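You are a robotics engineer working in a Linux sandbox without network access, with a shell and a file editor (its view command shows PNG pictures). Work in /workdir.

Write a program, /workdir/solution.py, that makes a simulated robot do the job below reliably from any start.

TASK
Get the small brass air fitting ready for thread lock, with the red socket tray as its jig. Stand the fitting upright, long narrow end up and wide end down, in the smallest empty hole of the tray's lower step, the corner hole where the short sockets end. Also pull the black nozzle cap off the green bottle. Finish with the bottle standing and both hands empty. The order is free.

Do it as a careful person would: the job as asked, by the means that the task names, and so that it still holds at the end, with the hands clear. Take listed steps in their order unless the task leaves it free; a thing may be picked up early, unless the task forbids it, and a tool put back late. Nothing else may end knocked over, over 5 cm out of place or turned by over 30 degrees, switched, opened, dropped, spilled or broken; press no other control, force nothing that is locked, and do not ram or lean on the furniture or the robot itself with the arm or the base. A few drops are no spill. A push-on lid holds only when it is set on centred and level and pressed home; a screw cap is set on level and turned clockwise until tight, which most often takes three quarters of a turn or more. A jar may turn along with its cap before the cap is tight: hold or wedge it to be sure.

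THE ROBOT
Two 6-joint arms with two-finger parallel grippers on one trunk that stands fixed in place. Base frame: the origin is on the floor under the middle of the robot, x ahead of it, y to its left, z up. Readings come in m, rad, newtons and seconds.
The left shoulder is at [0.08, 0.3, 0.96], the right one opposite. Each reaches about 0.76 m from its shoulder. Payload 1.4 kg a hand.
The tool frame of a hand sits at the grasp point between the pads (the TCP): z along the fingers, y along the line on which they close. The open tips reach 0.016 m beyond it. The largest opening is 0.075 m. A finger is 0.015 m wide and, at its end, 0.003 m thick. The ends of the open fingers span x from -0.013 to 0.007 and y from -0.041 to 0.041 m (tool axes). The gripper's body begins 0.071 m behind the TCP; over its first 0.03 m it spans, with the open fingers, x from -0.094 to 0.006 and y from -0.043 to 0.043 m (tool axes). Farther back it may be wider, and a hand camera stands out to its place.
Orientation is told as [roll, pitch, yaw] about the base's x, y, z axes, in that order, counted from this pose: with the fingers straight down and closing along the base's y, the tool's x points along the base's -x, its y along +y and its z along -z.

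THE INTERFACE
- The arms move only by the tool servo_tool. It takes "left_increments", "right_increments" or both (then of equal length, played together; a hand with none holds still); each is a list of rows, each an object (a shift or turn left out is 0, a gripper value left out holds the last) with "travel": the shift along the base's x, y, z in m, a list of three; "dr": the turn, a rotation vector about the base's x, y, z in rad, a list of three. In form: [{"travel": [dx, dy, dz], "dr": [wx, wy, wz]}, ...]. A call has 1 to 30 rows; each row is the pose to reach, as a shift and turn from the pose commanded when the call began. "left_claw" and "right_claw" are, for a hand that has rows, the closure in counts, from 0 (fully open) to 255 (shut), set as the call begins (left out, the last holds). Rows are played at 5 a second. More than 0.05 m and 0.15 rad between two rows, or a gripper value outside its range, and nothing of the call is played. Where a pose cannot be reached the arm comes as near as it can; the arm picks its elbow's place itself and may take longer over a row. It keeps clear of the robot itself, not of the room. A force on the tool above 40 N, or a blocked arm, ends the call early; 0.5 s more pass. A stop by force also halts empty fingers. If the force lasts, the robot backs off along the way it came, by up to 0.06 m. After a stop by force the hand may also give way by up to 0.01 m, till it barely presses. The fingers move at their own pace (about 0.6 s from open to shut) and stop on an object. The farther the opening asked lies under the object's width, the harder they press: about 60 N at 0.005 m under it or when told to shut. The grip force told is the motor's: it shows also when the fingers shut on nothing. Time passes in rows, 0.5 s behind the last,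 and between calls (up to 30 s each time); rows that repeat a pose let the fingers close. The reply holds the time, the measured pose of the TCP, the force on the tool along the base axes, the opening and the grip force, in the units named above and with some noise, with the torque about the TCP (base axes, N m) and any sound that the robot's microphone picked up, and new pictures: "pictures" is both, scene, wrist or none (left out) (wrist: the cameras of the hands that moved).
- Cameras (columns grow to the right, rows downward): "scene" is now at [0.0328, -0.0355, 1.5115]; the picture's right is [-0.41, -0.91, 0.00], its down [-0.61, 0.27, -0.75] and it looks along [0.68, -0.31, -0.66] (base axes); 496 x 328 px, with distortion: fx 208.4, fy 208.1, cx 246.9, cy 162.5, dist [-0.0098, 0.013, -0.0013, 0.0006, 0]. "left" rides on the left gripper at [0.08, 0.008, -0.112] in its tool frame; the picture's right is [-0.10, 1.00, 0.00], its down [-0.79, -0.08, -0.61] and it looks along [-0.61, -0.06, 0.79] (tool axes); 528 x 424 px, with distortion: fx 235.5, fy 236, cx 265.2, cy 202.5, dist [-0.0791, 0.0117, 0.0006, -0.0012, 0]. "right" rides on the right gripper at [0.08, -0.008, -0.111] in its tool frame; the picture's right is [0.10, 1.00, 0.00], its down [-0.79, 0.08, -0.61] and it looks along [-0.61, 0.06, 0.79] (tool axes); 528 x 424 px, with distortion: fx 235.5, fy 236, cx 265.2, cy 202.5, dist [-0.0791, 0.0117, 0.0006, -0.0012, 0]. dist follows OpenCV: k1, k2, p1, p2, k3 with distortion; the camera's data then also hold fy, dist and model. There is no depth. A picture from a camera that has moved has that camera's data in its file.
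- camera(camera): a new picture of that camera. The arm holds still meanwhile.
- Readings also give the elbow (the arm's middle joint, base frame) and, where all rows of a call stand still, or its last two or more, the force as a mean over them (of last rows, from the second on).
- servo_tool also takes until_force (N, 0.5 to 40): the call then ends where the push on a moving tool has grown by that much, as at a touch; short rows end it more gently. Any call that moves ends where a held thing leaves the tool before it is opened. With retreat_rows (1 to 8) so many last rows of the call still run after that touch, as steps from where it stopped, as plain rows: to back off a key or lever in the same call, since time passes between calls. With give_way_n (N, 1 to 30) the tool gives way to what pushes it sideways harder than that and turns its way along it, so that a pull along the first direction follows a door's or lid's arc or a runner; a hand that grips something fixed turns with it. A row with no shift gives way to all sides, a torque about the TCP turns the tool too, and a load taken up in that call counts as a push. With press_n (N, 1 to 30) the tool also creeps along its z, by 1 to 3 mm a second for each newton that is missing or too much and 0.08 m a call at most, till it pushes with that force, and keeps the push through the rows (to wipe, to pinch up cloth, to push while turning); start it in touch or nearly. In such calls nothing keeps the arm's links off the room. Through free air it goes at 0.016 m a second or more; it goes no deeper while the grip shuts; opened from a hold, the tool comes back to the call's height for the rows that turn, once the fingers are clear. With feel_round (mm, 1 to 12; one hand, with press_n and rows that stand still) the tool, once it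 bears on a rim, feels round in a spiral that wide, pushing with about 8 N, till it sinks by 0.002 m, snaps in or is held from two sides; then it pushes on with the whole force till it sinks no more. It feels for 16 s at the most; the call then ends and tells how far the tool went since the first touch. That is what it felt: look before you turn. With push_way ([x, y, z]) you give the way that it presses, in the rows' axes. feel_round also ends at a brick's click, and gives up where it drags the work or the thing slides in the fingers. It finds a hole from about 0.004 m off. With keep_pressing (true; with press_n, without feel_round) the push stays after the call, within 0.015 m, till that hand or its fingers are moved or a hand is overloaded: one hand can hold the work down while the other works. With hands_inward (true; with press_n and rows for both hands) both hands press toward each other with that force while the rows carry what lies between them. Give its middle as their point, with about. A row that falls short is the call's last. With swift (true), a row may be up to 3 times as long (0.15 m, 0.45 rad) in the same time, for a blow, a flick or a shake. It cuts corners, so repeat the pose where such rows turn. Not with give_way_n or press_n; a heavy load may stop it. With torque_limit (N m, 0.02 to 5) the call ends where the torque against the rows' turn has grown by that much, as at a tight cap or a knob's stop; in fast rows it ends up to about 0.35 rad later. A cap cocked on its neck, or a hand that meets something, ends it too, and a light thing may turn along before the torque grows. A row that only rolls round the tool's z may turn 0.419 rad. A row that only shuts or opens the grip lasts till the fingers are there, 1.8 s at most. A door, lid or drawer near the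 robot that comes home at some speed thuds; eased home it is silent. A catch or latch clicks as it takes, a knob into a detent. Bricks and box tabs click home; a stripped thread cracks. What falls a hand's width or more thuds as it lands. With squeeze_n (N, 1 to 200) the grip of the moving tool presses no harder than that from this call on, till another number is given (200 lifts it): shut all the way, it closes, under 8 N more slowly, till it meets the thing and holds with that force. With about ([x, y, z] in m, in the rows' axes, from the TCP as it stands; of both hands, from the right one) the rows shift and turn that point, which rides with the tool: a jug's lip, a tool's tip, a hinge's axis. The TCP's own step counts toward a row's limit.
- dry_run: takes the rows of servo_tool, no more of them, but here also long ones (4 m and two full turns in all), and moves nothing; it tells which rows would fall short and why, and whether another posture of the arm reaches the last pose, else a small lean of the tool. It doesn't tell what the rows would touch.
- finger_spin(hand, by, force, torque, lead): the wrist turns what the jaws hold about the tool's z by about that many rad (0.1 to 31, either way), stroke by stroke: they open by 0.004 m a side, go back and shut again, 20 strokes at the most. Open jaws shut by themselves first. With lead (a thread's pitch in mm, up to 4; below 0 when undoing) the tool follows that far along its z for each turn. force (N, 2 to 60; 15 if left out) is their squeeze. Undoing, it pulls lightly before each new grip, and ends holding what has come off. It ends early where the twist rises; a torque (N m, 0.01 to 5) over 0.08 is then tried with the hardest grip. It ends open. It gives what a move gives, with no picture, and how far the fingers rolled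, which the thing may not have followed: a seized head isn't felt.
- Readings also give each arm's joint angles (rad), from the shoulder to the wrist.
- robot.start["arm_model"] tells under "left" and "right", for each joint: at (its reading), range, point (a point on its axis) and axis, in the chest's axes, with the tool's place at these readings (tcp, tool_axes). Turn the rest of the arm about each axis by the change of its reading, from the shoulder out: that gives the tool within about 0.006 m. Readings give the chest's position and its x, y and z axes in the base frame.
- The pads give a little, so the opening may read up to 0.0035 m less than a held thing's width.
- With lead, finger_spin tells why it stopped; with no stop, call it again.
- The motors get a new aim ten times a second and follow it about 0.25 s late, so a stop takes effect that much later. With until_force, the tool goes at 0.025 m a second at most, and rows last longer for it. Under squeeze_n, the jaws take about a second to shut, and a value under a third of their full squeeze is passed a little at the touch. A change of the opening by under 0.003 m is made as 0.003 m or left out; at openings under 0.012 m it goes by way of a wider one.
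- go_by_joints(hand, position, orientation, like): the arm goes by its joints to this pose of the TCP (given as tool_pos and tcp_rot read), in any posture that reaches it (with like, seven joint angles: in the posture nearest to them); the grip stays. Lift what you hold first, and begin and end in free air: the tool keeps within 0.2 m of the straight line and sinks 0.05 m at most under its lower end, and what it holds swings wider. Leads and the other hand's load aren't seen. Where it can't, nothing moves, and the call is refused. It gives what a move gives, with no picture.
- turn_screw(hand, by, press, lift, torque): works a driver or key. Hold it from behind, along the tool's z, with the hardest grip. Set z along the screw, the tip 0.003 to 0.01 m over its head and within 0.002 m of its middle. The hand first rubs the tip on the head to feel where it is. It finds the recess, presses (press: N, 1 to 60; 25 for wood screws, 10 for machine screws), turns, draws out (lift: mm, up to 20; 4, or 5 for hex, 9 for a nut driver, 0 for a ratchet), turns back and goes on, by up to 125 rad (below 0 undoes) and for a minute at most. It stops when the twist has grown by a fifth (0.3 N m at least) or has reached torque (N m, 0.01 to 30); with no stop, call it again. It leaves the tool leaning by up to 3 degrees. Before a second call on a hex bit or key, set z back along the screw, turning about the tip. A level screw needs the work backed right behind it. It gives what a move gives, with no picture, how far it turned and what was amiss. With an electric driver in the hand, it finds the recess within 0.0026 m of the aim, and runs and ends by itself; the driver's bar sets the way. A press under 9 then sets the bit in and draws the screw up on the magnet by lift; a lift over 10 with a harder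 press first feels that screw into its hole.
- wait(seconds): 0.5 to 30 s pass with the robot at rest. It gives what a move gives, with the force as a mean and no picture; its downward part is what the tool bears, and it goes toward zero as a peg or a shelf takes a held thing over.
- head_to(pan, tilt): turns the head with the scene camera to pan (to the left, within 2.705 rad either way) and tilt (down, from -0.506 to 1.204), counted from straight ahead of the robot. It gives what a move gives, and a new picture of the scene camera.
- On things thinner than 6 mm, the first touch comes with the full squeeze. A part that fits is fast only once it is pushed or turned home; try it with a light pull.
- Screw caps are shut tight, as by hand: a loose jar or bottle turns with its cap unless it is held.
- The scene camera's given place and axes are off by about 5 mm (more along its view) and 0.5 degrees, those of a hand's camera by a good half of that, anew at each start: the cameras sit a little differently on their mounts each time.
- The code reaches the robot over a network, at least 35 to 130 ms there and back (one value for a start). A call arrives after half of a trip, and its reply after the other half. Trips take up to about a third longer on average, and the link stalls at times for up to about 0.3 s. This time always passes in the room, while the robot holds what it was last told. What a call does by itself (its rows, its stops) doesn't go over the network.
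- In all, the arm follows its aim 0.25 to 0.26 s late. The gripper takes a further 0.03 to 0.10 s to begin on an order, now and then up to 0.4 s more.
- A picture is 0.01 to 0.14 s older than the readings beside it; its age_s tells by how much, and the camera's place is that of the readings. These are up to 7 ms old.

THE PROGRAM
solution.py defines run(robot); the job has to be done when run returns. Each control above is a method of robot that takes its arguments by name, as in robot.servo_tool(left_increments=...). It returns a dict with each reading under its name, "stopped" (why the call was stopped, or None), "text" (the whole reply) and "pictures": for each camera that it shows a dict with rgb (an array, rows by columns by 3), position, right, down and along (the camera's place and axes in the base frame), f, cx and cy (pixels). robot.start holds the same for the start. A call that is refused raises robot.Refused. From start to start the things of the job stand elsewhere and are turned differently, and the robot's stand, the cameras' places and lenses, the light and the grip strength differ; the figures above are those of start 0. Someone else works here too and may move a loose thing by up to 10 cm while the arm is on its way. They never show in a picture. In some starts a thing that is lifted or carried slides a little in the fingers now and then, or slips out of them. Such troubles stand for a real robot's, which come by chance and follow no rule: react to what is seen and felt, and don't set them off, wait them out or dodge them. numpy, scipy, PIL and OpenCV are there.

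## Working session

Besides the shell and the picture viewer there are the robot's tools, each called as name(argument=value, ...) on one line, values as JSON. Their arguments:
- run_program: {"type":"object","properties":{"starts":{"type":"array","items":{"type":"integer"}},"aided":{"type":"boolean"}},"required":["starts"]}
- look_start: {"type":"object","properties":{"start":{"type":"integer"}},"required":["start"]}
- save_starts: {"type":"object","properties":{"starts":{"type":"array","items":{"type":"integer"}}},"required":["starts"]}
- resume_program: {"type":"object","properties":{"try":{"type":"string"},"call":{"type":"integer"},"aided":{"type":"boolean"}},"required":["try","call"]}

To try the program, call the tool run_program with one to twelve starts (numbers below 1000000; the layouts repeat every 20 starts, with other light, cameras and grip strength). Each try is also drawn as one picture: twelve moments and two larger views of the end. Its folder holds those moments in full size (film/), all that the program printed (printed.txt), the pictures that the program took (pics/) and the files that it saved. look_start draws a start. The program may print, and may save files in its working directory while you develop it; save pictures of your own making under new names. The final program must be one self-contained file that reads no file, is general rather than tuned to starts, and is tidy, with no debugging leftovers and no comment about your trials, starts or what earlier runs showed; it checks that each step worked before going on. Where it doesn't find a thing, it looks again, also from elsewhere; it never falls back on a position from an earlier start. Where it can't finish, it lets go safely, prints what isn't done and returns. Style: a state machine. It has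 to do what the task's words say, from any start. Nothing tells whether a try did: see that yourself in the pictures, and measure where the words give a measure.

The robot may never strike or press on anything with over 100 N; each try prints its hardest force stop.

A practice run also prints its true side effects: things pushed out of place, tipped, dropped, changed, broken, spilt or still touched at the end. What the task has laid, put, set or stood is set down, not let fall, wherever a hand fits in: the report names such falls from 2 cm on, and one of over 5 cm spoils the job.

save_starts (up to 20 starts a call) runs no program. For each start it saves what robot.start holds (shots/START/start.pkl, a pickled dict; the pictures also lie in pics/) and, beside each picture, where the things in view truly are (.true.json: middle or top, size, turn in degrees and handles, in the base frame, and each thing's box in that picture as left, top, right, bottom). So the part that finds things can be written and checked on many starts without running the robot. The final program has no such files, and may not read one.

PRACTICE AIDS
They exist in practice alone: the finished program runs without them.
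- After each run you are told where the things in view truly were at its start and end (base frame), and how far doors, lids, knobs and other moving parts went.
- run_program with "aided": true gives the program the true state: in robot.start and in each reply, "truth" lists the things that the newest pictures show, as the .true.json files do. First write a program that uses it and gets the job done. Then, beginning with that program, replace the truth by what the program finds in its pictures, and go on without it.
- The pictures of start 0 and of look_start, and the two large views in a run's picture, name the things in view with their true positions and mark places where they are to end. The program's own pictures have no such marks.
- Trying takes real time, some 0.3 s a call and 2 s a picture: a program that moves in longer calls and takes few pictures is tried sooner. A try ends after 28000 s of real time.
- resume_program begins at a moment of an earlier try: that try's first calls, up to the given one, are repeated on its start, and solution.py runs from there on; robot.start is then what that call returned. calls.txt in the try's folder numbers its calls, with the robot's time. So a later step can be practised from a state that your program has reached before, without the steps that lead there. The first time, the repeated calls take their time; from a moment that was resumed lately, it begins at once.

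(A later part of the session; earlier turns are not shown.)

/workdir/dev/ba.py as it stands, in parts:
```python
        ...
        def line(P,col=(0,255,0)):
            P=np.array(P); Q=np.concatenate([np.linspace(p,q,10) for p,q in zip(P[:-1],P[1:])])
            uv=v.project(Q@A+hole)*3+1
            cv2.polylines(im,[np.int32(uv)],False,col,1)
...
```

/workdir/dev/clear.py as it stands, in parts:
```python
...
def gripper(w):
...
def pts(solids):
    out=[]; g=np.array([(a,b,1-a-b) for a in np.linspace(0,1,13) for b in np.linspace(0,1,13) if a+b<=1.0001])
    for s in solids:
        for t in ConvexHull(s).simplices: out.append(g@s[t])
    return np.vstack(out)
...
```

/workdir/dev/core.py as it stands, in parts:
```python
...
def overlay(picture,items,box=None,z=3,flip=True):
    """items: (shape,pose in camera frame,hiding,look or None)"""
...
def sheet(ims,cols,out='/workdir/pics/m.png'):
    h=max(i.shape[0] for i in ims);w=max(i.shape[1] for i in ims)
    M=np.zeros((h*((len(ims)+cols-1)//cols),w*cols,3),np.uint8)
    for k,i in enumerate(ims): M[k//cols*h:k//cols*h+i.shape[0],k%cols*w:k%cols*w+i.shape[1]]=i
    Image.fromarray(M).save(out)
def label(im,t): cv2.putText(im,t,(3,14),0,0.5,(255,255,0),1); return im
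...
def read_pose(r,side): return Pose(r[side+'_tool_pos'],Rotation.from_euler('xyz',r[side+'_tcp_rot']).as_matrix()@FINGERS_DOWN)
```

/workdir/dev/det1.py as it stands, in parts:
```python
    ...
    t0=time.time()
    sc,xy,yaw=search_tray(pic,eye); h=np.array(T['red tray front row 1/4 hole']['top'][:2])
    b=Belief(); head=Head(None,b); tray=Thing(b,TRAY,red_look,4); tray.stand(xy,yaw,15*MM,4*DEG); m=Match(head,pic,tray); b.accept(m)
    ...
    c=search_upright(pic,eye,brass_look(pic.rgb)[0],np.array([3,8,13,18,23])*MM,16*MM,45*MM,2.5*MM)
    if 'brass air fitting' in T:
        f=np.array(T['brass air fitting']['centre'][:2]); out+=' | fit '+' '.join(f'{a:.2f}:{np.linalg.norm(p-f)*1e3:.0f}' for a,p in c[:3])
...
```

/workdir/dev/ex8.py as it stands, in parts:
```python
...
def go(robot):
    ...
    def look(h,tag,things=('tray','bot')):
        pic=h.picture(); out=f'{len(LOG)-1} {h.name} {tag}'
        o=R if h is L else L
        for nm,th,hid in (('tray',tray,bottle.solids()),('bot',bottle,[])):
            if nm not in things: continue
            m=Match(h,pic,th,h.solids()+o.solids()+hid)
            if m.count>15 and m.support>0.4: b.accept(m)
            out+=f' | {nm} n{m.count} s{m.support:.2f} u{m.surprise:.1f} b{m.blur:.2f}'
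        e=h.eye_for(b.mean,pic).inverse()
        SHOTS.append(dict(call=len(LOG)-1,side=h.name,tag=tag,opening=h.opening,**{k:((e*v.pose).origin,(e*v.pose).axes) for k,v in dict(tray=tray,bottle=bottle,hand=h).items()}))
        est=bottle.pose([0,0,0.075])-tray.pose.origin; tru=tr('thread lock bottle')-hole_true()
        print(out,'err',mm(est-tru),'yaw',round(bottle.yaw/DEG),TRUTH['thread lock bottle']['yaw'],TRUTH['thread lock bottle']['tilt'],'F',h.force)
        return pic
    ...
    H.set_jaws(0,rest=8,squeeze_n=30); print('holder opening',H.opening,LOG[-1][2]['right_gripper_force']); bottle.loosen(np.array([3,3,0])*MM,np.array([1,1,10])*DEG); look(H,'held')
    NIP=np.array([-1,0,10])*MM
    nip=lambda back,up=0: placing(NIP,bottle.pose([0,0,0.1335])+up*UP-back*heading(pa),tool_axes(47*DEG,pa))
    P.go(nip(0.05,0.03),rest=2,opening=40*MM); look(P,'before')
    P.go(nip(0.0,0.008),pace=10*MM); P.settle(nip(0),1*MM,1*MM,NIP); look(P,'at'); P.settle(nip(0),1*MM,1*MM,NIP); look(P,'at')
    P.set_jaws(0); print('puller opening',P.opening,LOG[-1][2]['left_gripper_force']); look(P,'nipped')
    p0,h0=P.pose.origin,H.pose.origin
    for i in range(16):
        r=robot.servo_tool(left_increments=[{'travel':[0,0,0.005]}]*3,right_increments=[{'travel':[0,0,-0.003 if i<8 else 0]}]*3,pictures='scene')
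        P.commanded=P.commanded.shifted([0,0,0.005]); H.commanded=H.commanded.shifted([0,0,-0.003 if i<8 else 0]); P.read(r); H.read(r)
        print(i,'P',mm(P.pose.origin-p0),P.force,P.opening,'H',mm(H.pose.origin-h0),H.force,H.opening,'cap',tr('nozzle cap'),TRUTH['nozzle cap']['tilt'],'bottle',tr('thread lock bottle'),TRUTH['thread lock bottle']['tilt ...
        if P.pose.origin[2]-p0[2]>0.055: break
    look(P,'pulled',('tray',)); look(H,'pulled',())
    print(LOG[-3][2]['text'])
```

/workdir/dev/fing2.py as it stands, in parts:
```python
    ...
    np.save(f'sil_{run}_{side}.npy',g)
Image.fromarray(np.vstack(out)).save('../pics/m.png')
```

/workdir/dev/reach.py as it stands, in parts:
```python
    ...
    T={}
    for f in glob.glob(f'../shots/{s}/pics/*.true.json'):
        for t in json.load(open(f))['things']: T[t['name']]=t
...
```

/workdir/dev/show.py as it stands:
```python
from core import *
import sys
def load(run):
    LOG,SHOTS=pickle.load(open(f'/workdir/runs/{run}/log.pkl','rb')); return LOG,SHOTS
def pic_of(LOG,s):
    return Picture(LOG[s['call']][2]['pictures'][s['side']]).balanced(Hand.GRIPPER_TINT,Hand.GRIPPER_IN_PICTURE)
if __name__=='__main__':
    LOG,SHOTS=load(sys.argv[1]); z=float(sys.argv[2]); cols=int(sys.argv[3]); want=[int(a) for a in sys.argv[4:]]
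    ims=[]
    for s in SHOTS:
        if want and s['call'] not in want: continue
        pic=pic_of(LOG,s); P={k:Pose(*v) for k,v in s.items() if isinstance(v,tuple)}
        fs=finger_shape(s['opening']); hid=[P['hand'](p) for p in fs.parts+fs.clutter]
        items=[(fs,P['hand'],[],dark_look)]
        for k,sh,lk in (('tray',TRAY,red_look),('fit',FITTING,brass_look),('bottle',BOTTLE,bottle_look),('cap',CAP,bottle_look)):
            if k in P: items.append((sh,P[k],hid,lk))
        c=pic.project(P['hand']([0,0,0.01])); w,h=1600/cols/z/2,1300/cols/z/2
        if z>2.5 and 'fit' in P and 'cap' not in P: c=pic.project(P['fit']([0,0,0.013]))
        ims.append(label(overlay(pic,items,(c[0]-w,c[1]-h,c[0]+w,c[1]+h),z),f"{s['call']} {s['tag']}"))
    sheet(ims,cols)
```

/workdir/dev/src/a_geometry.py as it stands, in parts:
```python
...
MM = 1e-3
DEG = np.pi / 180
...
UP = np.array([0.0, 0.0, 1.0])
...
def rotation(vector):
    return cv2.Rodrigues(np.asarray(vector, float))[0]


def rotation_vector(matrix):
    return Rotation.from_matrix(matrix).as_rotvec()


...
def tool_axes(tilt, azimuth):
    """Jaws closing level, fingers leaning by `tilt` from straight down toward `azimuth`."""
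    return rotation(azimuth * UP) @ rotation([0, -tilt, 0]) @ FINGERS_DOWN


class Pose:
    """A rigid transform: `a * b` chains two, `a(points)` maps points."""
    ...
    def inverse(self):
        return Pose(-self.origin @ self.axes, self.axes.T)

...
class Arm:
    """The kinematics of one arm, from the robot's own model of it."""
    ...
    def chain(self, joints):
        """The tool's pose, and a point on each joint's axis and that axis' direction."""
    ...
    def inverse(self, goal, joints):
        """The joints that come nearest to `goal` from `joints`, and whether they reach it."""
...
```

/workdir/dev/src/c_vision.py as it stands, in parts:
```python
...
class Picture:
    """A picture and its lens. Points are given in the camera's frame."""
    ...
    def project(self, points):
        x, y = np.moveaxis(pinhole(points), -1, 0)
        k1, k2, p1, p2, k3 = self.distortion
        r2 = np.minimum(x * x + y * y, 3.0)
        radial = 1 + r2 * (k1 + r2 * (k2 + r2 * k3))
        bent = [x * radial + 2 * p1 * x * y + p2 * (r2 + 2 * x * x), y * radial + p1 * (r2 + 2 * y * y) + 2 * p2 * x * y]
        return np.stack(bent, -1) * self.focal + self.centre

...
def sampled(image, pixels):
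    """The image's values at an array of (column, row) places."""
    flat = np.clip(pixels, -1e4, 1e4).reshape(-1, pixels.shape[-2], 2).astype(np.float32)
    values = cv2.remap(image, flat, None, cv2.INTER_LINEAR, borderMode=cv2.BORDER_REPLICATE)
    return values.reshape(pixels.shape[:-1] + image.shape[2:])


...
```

View /workdir/pics/m.png

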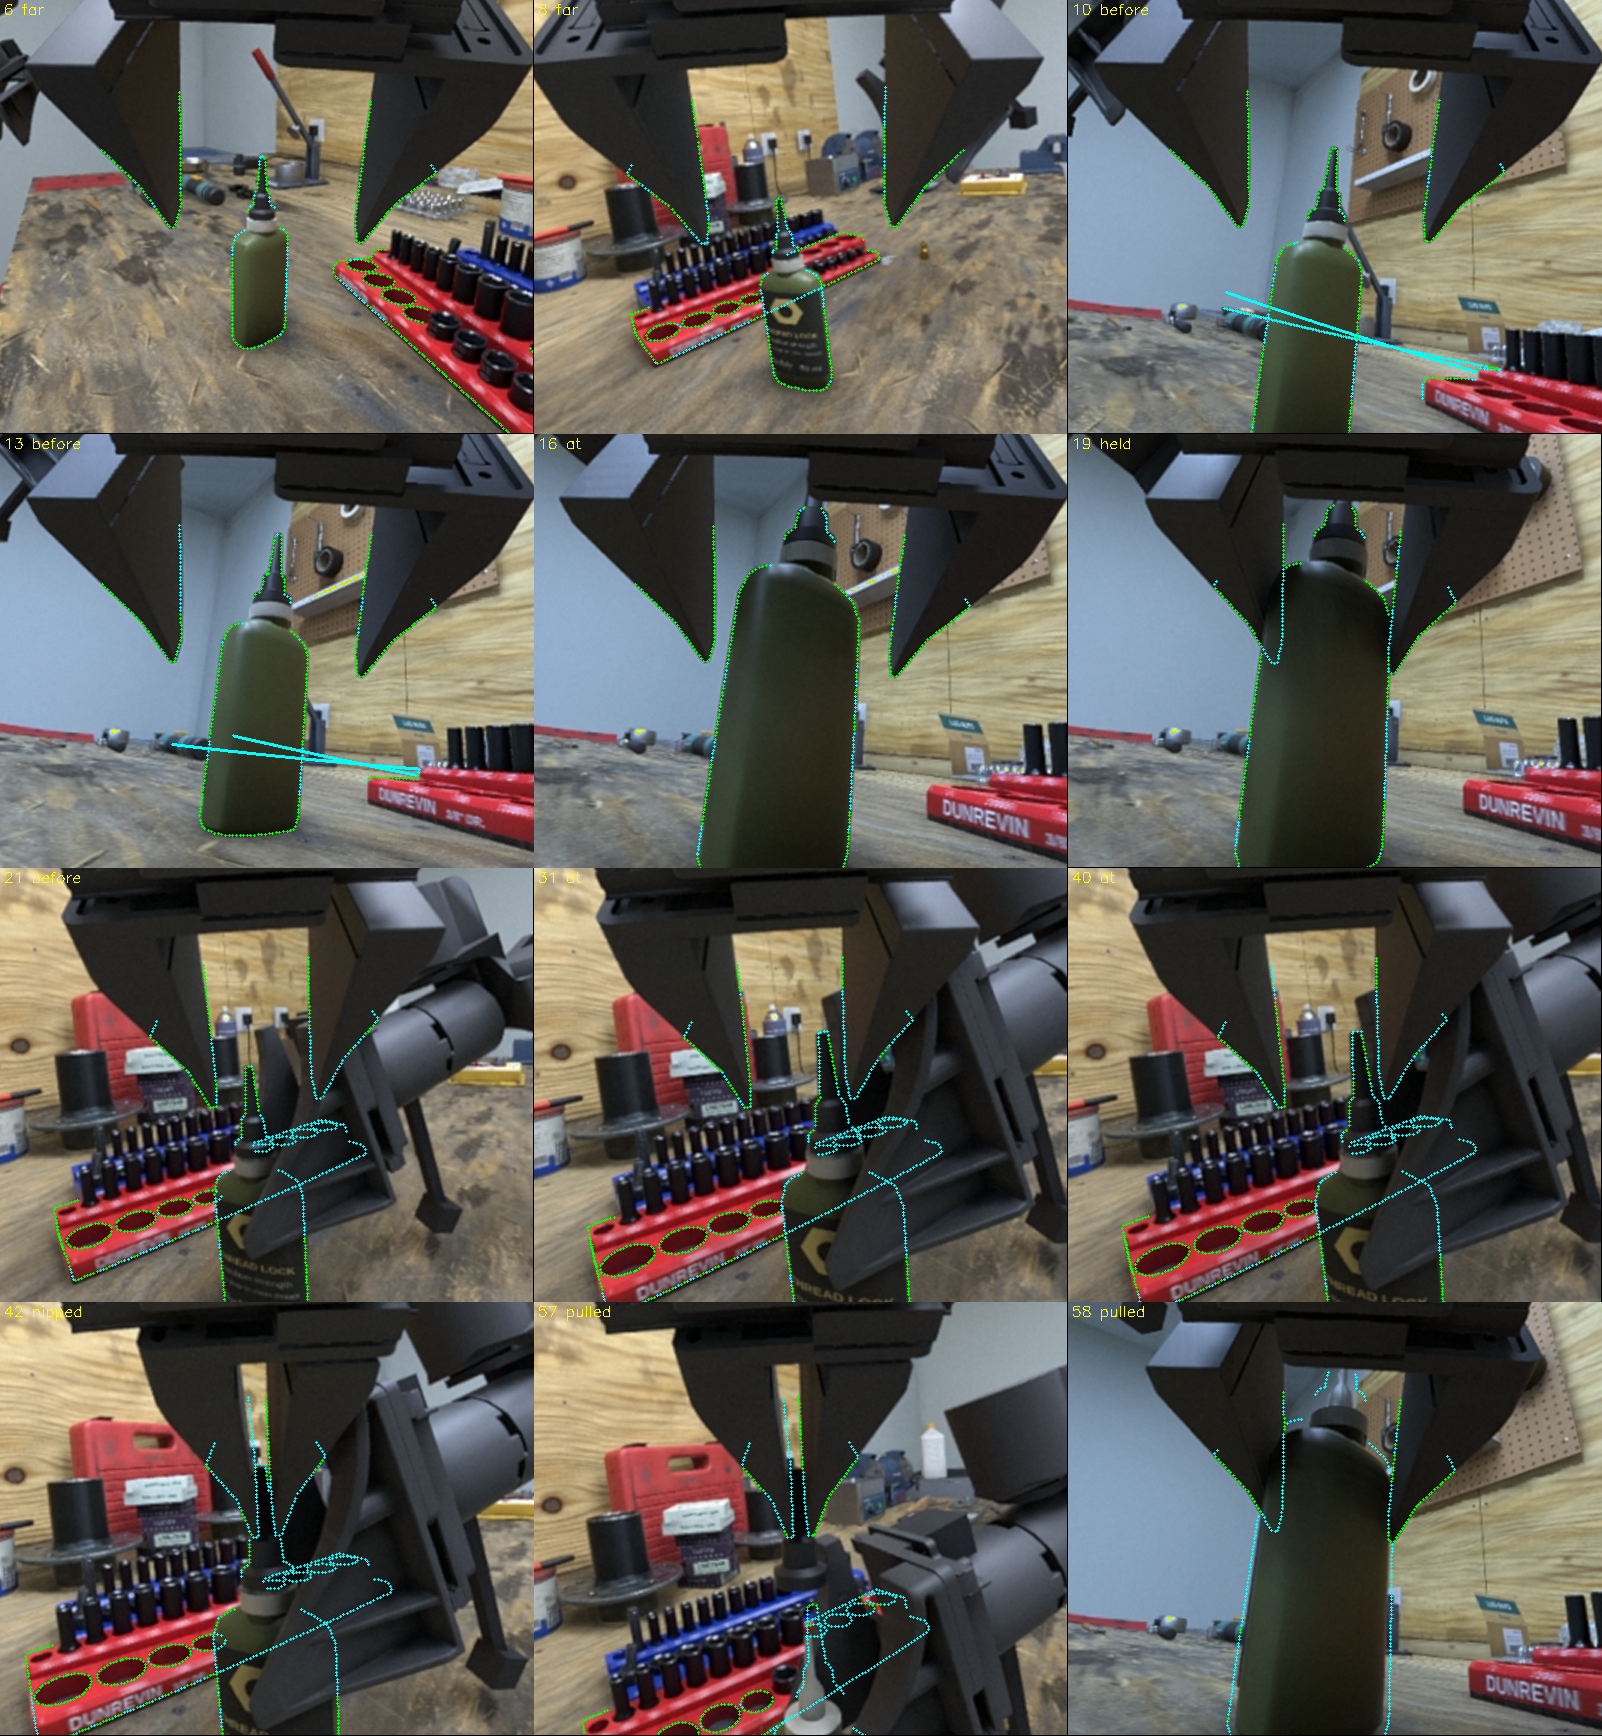

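```bash
cd /workdir/dev; cat > pull1.py <<'E'
from show import *
LOG,SHOTS=load('009_start10'); st=LOG[0][2]
for side in ('left','right'):
    arm=Arm(st,side); arm.low[2]=0.1; cmd=read_pose(st,side)
    for i,(n,kw,r) in enumerate(LOG):
        if side+'_increments' not in kw: continue
        row=kw[side+'_increments'][-1]; cmd=Pose(cmd.origin+row['travel'],rotation(row.get('dr',[0,0,0]))@cmd.axes)
        q=np.array(r[side+'_joint angles'])[Arm.JOINTS]; qc,ok=arm.inverse(cmd,q); tool,P,D=arm.chain(q)
        J=np.r_[np.cross(D,tool.origin-P).T,D.T]; F=np.r_[r.get(side+'_mean force',r[side+'_wrist_force']),r[side+'_torque']]; tau=-J.T@F
        if i>=40: print(side[0],i,'lead',np.round((qc-q)*1e3),'tau',np.round(tau,2),'F',np.round(F,2),'d',np.round((cmd.origin-read_pose(r,side).origin)*1e3),np.round(rotation_vector(cmd.axes@read_pose(r,side).axes.T)/DEG,1))
    print(J.round(3))
E
python3 pull1.py; grep -h "" ../runs/009_start10/calls.txt | sed -n 38,46p | cut -c1-200
```

```text
l 40 lead [ 16.  14.   9.  11. -18.   9.] tau [ 1.   -0.01 -0.86 -0.78 -0.12  0.04] F [-2.84  3.61 -0.84 -0.17 -0.01 -0.15] d [ -7. -10. -11.] [-0.5  2.4 -1.4]
l 41 lead [  3.  13.   9.  -2.   8. -16.] tau [ 0.16  0.38 -0.47 -0.72  0.12 -0.3 ] F [-3.    1.36  0.5  -0.13  0.18  0.11] d [  0.  -0. -10.] [ 1.2  0.6 -0.5]
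l 42 lead [  3.  13.   9.  -2.   8. -16.] tau [ 0.14  0.38 -0.49 -0.74  0.16 -0.34] F [-3.07  1.31  0.51 -0.17  0.2   0.12] d [  0.  -0. -10.] [ 1.2  0.6 -0.5]
l 43 lead [  3.  12.  -4.  11.   8. -16.] tau [-0.13 -1.09 -2.22 -1.53  0.1  -0.28] F [-5.58  1.72 -3.67 -0.2  -0.04  0.13] d [-0. -1. -5.] [ 1.   0.4 -0.6]
l 44 lead [  3.   3.  -1.   5.   4. -18.] tau [ 0.03 -1.02 -1.79 -1.11 -0.02 -0.24] F [-4.17  1.33 -3.45 -0.2  -0.14  0.2 ] d [-0. -0. -2.] [ 0.8 -0.2 -0.7]
l 45 lead [  3.   3. -12.  12.  -1. -18.] tau [-0.32 -1.5  -2.62 -1.69  0.07 -0.3 ] F [-6.26  1.38 -4.91 -0.2  -0.15  0.21] d [-1. -1.  2.] [ 0.5 -0.3 -0.8]
l 46 lead [  3.  -0. -14.  13.  -3. -16.] tau [-0.42 -1.95 -2.91 -1.71  0.03 -0.3 ] F [-6.18  1.02 -6.07 -0.22 -0.24  0.26] d [-1. -2.  4.] [ 0.2 -0.6 -1. ]
l 47 lead [  3.  -2. -16.   8. -11. -14.] tau [-0.49 -2.38 -3.51 -2.06  0.01 -0.27] F [-7.46  1.38 -7.54 -0.23 -0.34  0.25] d [-0. -3.  6.] [-0.3 -0.8 -1.2]
l 48 lead [  3.  -8. -16.   2. -11.  -7.] tau [-0.34 -2.45 -3.37 -1.87 -0.14 -0.16] F [-6.74  1.44 -7.72 -0.15 -0.43  0.24] d [-1. -3.  9.] [-0.6 -1.2 -0.9]
l 49 lead [  3. -14. -12.  -5. -15.   0.] tau [-0.37 -2.8  -3.7  -2.04 -0.16 -0.12] F [-7.17  1.6  -8.69 -0.15 -0.47  0.21] d [-1. -4. 12.] [-1.1 -1.4 -0.7]
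l 50 lead [  2. -17. -16.  -3. -20.   5.] tau [-0.34 -3.01 -3.8  -2.04 -0.23 -0.04] F [-7.08  1.7  -9.26 -0.1  -0.54  0.18] d [-1. -4. 15.] [-1.6 -1.5 -0.7]
l 51 lead [  2. -16. -23.  -2. -22.  12.] tau [-0.55 -3.78 -4.42 -2.29 -0.22 -0.03] F [ -7.38   1.43 -10.99  -0.08  -0.53   0.14] d [-1. -5. 18.] [-1.9 -1.7 -0.4]
l 52 lead [  2. -19. -31.  -1. -25.  16.] tau [-0.34 -3.18 -3.34 -1.5  -0.26  0.11] F [-4.75  0.99 -9.16 -0.07 -0.56  0.07] d [-1. -6. 21.] [-2.3 -2.  -0.4]
l 53 lead [  2. -23. -26. -11. -32.  17.] tau [-0.29 -4.12 -4.85 -2.63 -0.35  0.  ] F [ -8.52   2.42 -12.3   -0.09  -0.61   0.14] d [-1. -7. 22.] [-2.7 -2.4 -0.6]
l 54 lead [  2. -16.   5.  -8. -13.   7.] tau [ 0.01 -1.15 -1.25 -0.7  -0.15  0.  ] F [-1.81  0.66 -3.15  0.04 -0.08  0.04] d [-3. -2.  8.] [-1.1 -0.7 -0.3]
l 55 lead [  2.  -6.  -5.   4. -11.   7.] tau [ 0.03 -0.85 -1.3  -0.94 -0.16  0.01] F [-3.09  1.23 -3.01  0.07 -0.12  0.04] d [-2. -2.  4.] [-0.8 -0.  -0.2]
l 56 lead [  2.   7.  -7.   8. -11.   7.] tau [-0.07 -1.   -1.82 -1.51 -0.14 -0.08] F [-5.1   1.71 -4.04  0.07 -0.1   0.09] d [-1. -3. -1.] [-0.5  0.7 -0.3]
l 57 lead [  2.   7.  -7.   8. -11.   7.] tau [-0.13 -0.53 -1.15 -1.01 -0.07 -0.01] F [-3.64  1.11 -2.5   0.08 -0.09  0.03] d [-1. -2. -1.] [-0.5  0.7 -0.2]
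[[-0.183  0.143 -0.086 -0.193  0.077 -0.032]
 [-0.453 -0.041  0.025  0.055  0.143 -0.03 ]
 [-0.    -0.466 -0.352 -0.126 -0.038  0.001]
 [ 0.     0.275  0.275  0.275  0.714 -0.481]
 [ 0.     0.961  0.961  0.961 -0.205  0.551]
 [-1.     0.    -0.     0.     0.67   0.682]]
r 43 lead [ 4.  7.  6. -8. -7. -4.] tau [ 0.44  1.13  0.92  0.45 -0.18 -0.05] F [ 0.51 -0.24  1.92  0.04  0.03 -0.12] d [-2.  3. -4.] [-0.2  0.1  0.7]
r 44 lead [  4.  11.  10. -11.  -7. -11.] tau [ 0.26  1.3   0.99  0.47 -0.17 -0.08] F [ 0.03 -0.13  2.21  0.03  0.04 -0.19] d [-3.  2. -8.] [-0.7  0.   0.9]
r 45 lead [  2.  13.  12.  -0.  -8. -16.] tau [ 0.31  1.42  1.45  0.63 -0.23 -0.16] F [ 1.43  1.08  2.79 -0.01  0.19 -0.2 ] d [ -3.   1. -13.] [-1.3  0.5  0.8]
r 46 lead [  2.  17.  15.   6.  -7. -20.] tau [ 0.14  1.72  1.71  0.72 -0.23 -0.23] F [ 1.36  1.55  3.44 -0.04  0.26 -0.27] d [ -3.  -0. -18.] [-1.9  0.8  0.7]
r 47 lead [  2.  20.  17.  16.  -5. -25.] tau [-0.06  1.94  1.79  0.7  -0.16 -0.28] F [ 0.92  1.58  3.95 -0.09  0.35 -0.26] d [ -3.  -2. -24.] [-2.7  1.4  0.7]
r 48 lead [  0.  24.  20.  22.  -5. -30.] tau [-0.03  2.46  1.67  0.61 -0.09 -0.36] F [-0.76 -0.08  4.75 -0.1   0.44 -0.26] d [ -4.  -3. -28.] [-3.3  1.5  0.6]
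r 49 lead [  0.  29.  25.  24.  -3. -34.] tau [ 0.07  2.73  2.19  0.8  -0.11 -0.38] F [ 0.56  0.8   5.54 -0.16  0.55 -0.19] d [ -4.  -3. -34.] [-3.9  1.9  0.6]
r 50 lead [  0.  34.  29.  28.  -3. -39.] tau [-0.06  3.3   2.3   0.84 -0.   -0.47] F [-0.62 -0.1   6.42 -0.13  0.63 -0.16] d [ -4.  -4. -39.] [-4.4  2.2  0.6]
r 51 lead [  0.  34.  29.  35.  -0. -39.] tau [ 0.11  2.78  2.28  0.79 -0.12 -0.5 ] F [ 0.89  1.    5.84 -0.15  0.7  -0.18] d [ -4.  -5. -40.] [-4.7  2.5  0.5]
r 52 lead [  0.  34.  29.  42.   2. -41.] tau [ 0.2   3.06  2.3   0.8  -0.07 -0.46] F [ 0.37  0.16  6.21 -0.17  0.68 -0.11] d [ -4.  -6. -42.] [-5.   2.6  0.4]
r 53 lead [  0.  34.  29.  56.   9. -43.] tau [ 0.12  2.75  2.08  0.71 -0.01 -0.46] F [ 0.43  0.23  5.64 -0.14  0.67 -0.04] d [ -4.  -7. -45.] [-5.7  3.2  0. ]
r 54 lead [  0.  22.  17.  26.   7. -18.] tau [-0.22  1.73  1.24  0.48  0.08 -0.24] F [-0.38  0.21  3.3  -0.03  0.29 -0.04] d [ -2.  -4. -26.] [-3.   1.9 -0.1]
r 55 lead [  0.  22.  17.  26.   7. -18.] tau [ 0.05  1.68  1.14  0.42  0.03 -0.22] F [-0.25 -0.28  3.27 -0.07  0.31 -0.03] d [ -2.  -4. -26.] [-3.   2.  -0.1]
r 56 lead [  0.  22.  17.  26.   7. -18.] tau [ 0.17  1.69  1.17  0.45 -0.04 -0.15] F [-0.11 -0.34  3.2  -0.08  0.24 -0.06] d [ -2.  -4. -26.] [-3.   2.  -0.1]
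r 58 lead [  0.  22.  17.  26.   7. -16.] tau [-0.06  1.75  1.19  0.46  0.05 -0.19] F [-0.4  -0.17  3.33 -0.07  0.27 -0.03] d [ -2.  -4. -26.] [-3.   2.  -0.1]
[[-0.424  0.034 -0.139 -0.065  0.134 -0.036]
 [ 0.449  0.028 -0.114 -0.054 -0.098  0.025]
 [ 0.    -0.596 -0.457 -0.224 -0.007 -0.001]
 [ 0.    -0.635 -0.635 -0.635 -0.135  0.561]
 [ 0.     0.773  0.773  0.773 -0.111  0.811]
 [ 1.     0.     0.    -0.    -0.985 -0.169]]
38 53.5 s servo_tool
39 54.5 s servo_tool
40 55.4 s servo_tool
41 57.5 s servo_tool
42 58.4 s servo_tool
43 59.8 s servo_tool
44 61.0 s servo_tool
45 62.3 s servo_tool
46 63.5 s servo_tool
```

```bash
cd /workdir/dev; cat > v1.py <<'E'
from show import *
LOG,SHOTS=load(sys.argv[1]); want=[int(a) for a in sys.argv[2:]]
ims=[]
for s in SHOTS:
    if s['call'] not in want: continue
    pic=pic_of(LOG,s); P={k:Pose(*v) for k,v in s.items() if isinstance(v,tuple)}
    c=pic.project(P['fit']([0,0,0.013])); z=4; w,h=48,48
    box=(c[0]-w,c[1]-h,c[0]+w,c[1]+h)
    ims.append(label(overlay(pic,[],box,z),f"{s['call']} {s['tag']}"))
sheet(ims,4)
E
python3 v1.py 008_start10 17 19 21 23 25 29 35 38 41 44 48 50
```

```text
(no output)
```

View /workdir/pics/m.png

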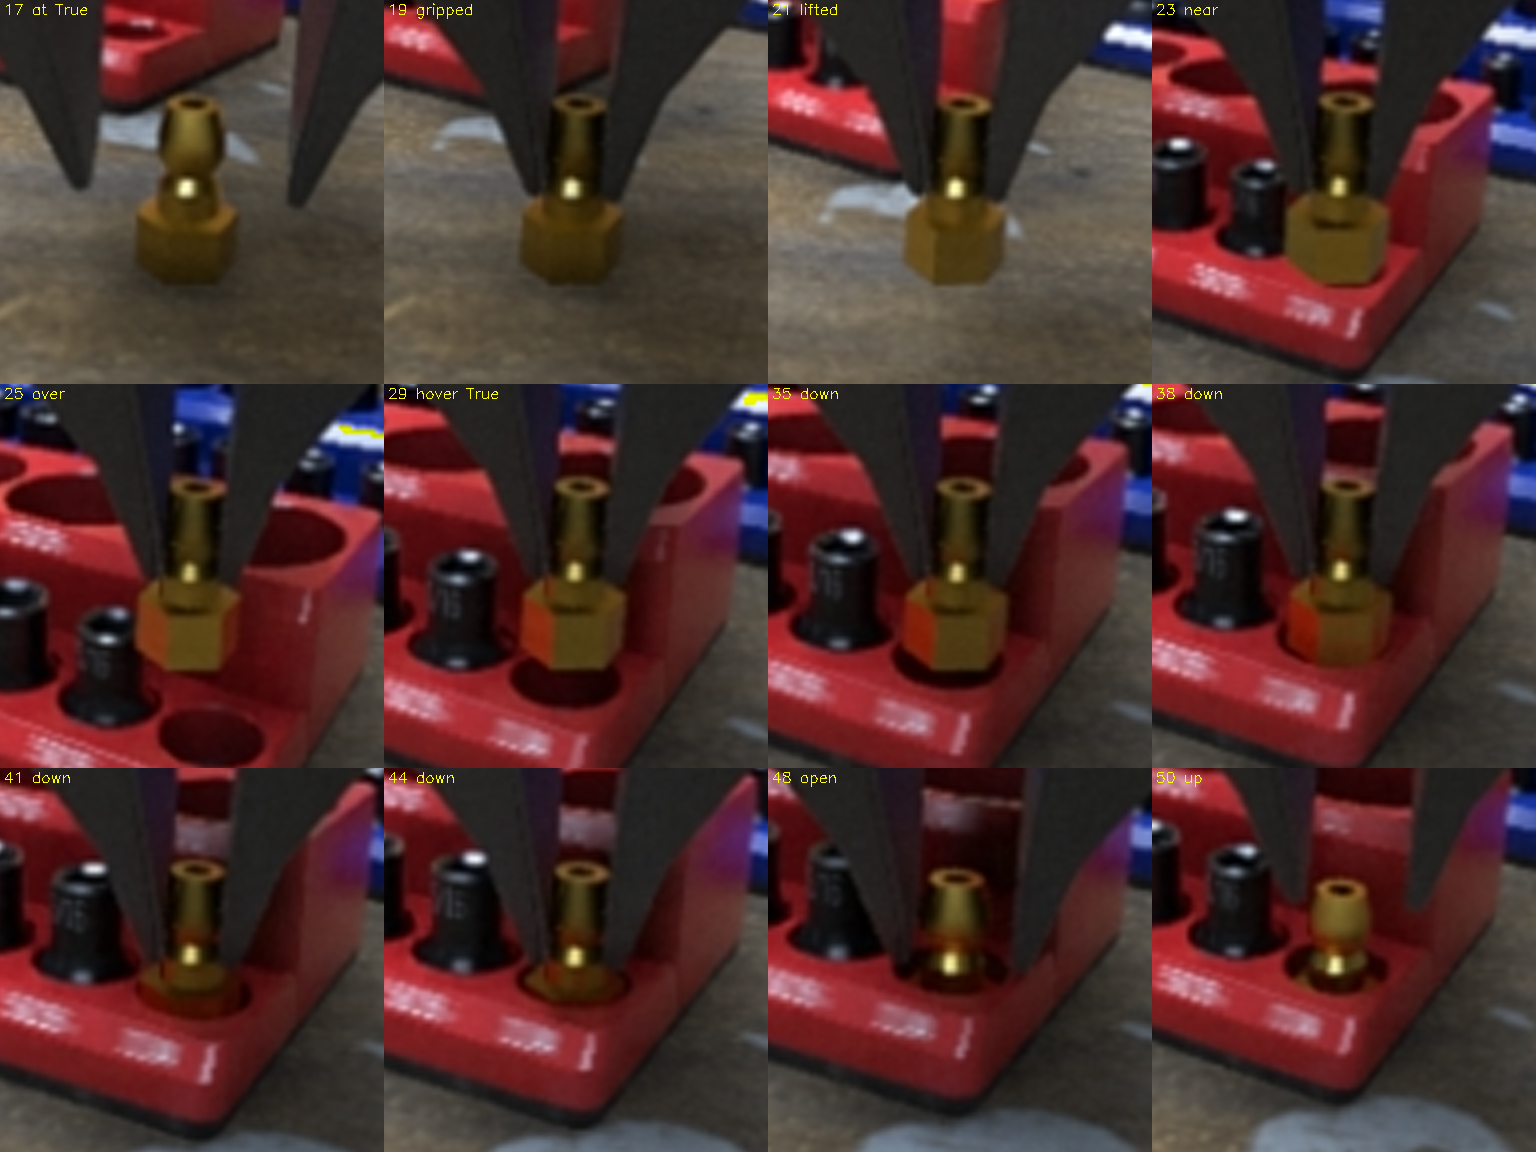

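```bash
cd /workdir/dev; cat > lay.py <<'E'
from core import *
import json
ims=[]
for s in range(20):
    T={}
    for f in glob.glob(f'../shots/{s}/pics/*.true.json'):
        for t in json.load(open(f))['things']: T[t['name']]=t
    h=[t for k,t in T.items() if '1/4 hole' in k]
    if not h: print(s,'no hole',list(T)[:3]); continue
    h=np.array(h[0]['top']); R=rotation(-15*DEG*UP)
    f=lambda n: np.round(((np.array(T[n]['centre'])-h)@R)[:2]*1e3) if n in T else None
    print(s,h[:2],'fit',f('brass air fitting'),'bot',f('thread lock bottle'),T['thread lock bottle']['centre'][:2],round(T['thread lock bottle']['yaw']%180))
LOG,SHOTS=pickle.load(open('../runs/009_start10/log.pkl','rb'))
for n,kw,r in LOG:
    if n=='camera': pic=Picture(r['pictures']['scene']); break
x,y=np.meshgrid(np.arange(0.25,-0.45,-0.001),np.arange(0.9,-0.6,-0.001),indexing='ij')
P=Pose([0.587,-0.176,0.9],rotation(-15*DEG*UP))(np.stack([x,y,0*x],-1))
im=np.uint8(sampled(pic.rgb,pic.project(pic.read_pose.inverse()(P)))).copy()
for v in np.arange(-0.4,0.25,0.1): cv2.line(im,(0,int((0.25-v)*1000)),(1500,int((0.25-v)*1000)),(0,255,255),1); cv2.putText(im,f'{v:.1f}',(5,int((0.25-v)*1000)-3),0,0.5,(255,255,0))
for v in np.arange(-0.5,0.9,0.1): cv2.line(im,(int((0.9-v)*1000),0),(int((0.9-v)*1000),700),(0,255,255),1); cv2.putText(im,f'{v:.1f}',(int((0.9-v)*1000)+3,690),0,0.5,(255,255,0))
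Image.fromarray(im).save('../pics/m.png')
E
python3 lay.py; cat > clear2.py <<'E'
from clear import *
for wh in (29,45,56):
    H=pts(gripper(wh*MM))
    for th,zh,back in ((72,78,0),(72,78,4),(75,80,2)):
        tree=cKDTree(Pose([-back*MM,0,zh*MM],tool_axes(th*DEG,0))(H))
        out=f'wh {wh} tilt {th} z {zh} back {back}:'
        for wp,zp,tp,nz in ((22,146,50,10),(22,146,50,5),(22,146,55,5)):
            P=pts(gripper(wp*MM)); out+=f' | t{tp} n{nz} '
            for sep in (105,120,135,150,180):
                ax=tool_axes(tp*DEG,-sep*DEG); out+='%4.0f'%(tree.query(Pose(np.array([0,0,zp*MM])-ax@[-0.001,0,nz*MM],ax)(P))[0].min()*1e3)
        print(out)
E
python3 clear2.py
```

```text
0 [ 0.637 -0.176] fit None bot [-181.  223.] [0.52, 0.086] 80
1 [ 0.637 -0.076] fit [ -94. -167.] bot [-264.  247.] [0.446, 0.231] 88
2 [ 0.637 -0.176] fit [ -76. -223.] bot [-168.  158.] [0.516, 0.02] 1
3 [ 0.587 -0.126] fit [-45. -48.] bot [-163.   88.] [0.452, 0.001] 87
4 [0.587 0.024] fit [-35. -86.] bot [-254.  111.] [0.37, 0.197] 8
5 [ 0.637 -0.176] fit [ -36. -209.] bot [-239.  208.] [0.46, 0.087] 161
6 [ 0.637 -0.176] fit [-161. -203.] bot [-93.  84.] [0.569, -0.071] 103
7 [0.587 0.024] fit [-30. -82.] bot [-96. 116.] [0.524, 0.161] 91
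8 [ 0.637 -0.126] fit [-52. -30.] bot [-213.  259.] [0.498, 0.179] 89
9 [ 0.587 -0.176] fit [-33. -93.] bot [-143.  164.] [0.491, 0.02] 10
10 [ 0.587 -0.176] fit [-66. -55.] bot [-139.  257.] [0.519, 0.108] 11
11 [ 0.637 -0.076] fit [ -64. -152.] bot [-226.  302.] [0.497, 0.274] 178
12 [ 0.687 -0.126] fit [-87. -65.] bot [-236.  212.] [0.514, 0.14] 99
13 [ 0.687 -0.176] fit [ -94. -127.] bot [-210.  242.] [0.547, 0.112] 2
14 [ 0.637 -0.176] fit [-103. -185.] bot [-155.  201.] [0.539, 0.058] 2
15 [ 0.587 -0.176] fit [ -66. -169.] bot [-187.   93.] [0.43, -0.038] 14
16 [ 0.637 -0.126] fit None bot [-276.  204.] [0.423, 0.143] 115
17 [ 0.637 -0.226] fit [-103.  -98.] bot [-222.  224.] [0.481, 0.048] 8
18 [ 0.587 -0.076] fit [ -56. -215.] bot [-153.  275.] [0.51, 0.229] 86
19 [ 0.637 -0.126] fit [ -91. -156.] bot [-171.  313.] [0.553, 0.221] 53
wh 29 tilt 72 z 78 back 0: | t50 n10    1   6   9  10  16 | t50 n5    0   5   7   8  12 | t55 n5    0   6   8   9  12
wh 29 tilt 72 z 78 back 4: | t50 n10    3  10  12  14  20 | t50 n5    1   9  11  12  16 | t55 n5    2   9  12  13  16
wh 29 tilt 75 z 80 back 2: | t50 n10    6  13  15  17  21 | t50 n5    4  12  13  14  16 | t55 n5    5  13  14  14  17
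wh 45 tilt 72 z 78 back 0: | t50 n10    1   8  12  14  18 | t50 n5    1   6  10  13  15 | t55 n5    0   7  11  14  15
wh 45 tilt 72 z 78 back 4: | t50 n10    2  12  16  17  22 | t50 n5    1  10  14  16  18 | t55 n5    0  11  15  17  18
wh 45 tilt 75 z 80 back 2: | t50 n10    4  14  18  20  23 | t50 n5    3  13  17  18  19 | t55 n5    2  13  18  19  19
wh 56 tilt 72 z 78 back 0: | t50 n10    0   9  14  18  21 | t50 n5    0   6  13  17  19 | t55 n5    1   6  13  17  19
wh 56 tilt 72 z 78 back 4: | t50 n10    1  12  18  21  25 | t50 n5    0   9  16  20  21 | t55 n5    0  10  17  20  22
wh 56 tilt 75 z 80 back 2: | t50 n10    2  15  21  23  26 | t50 n5    1  12  19  22  22 | t55 n5    1  12  20  23  22
```

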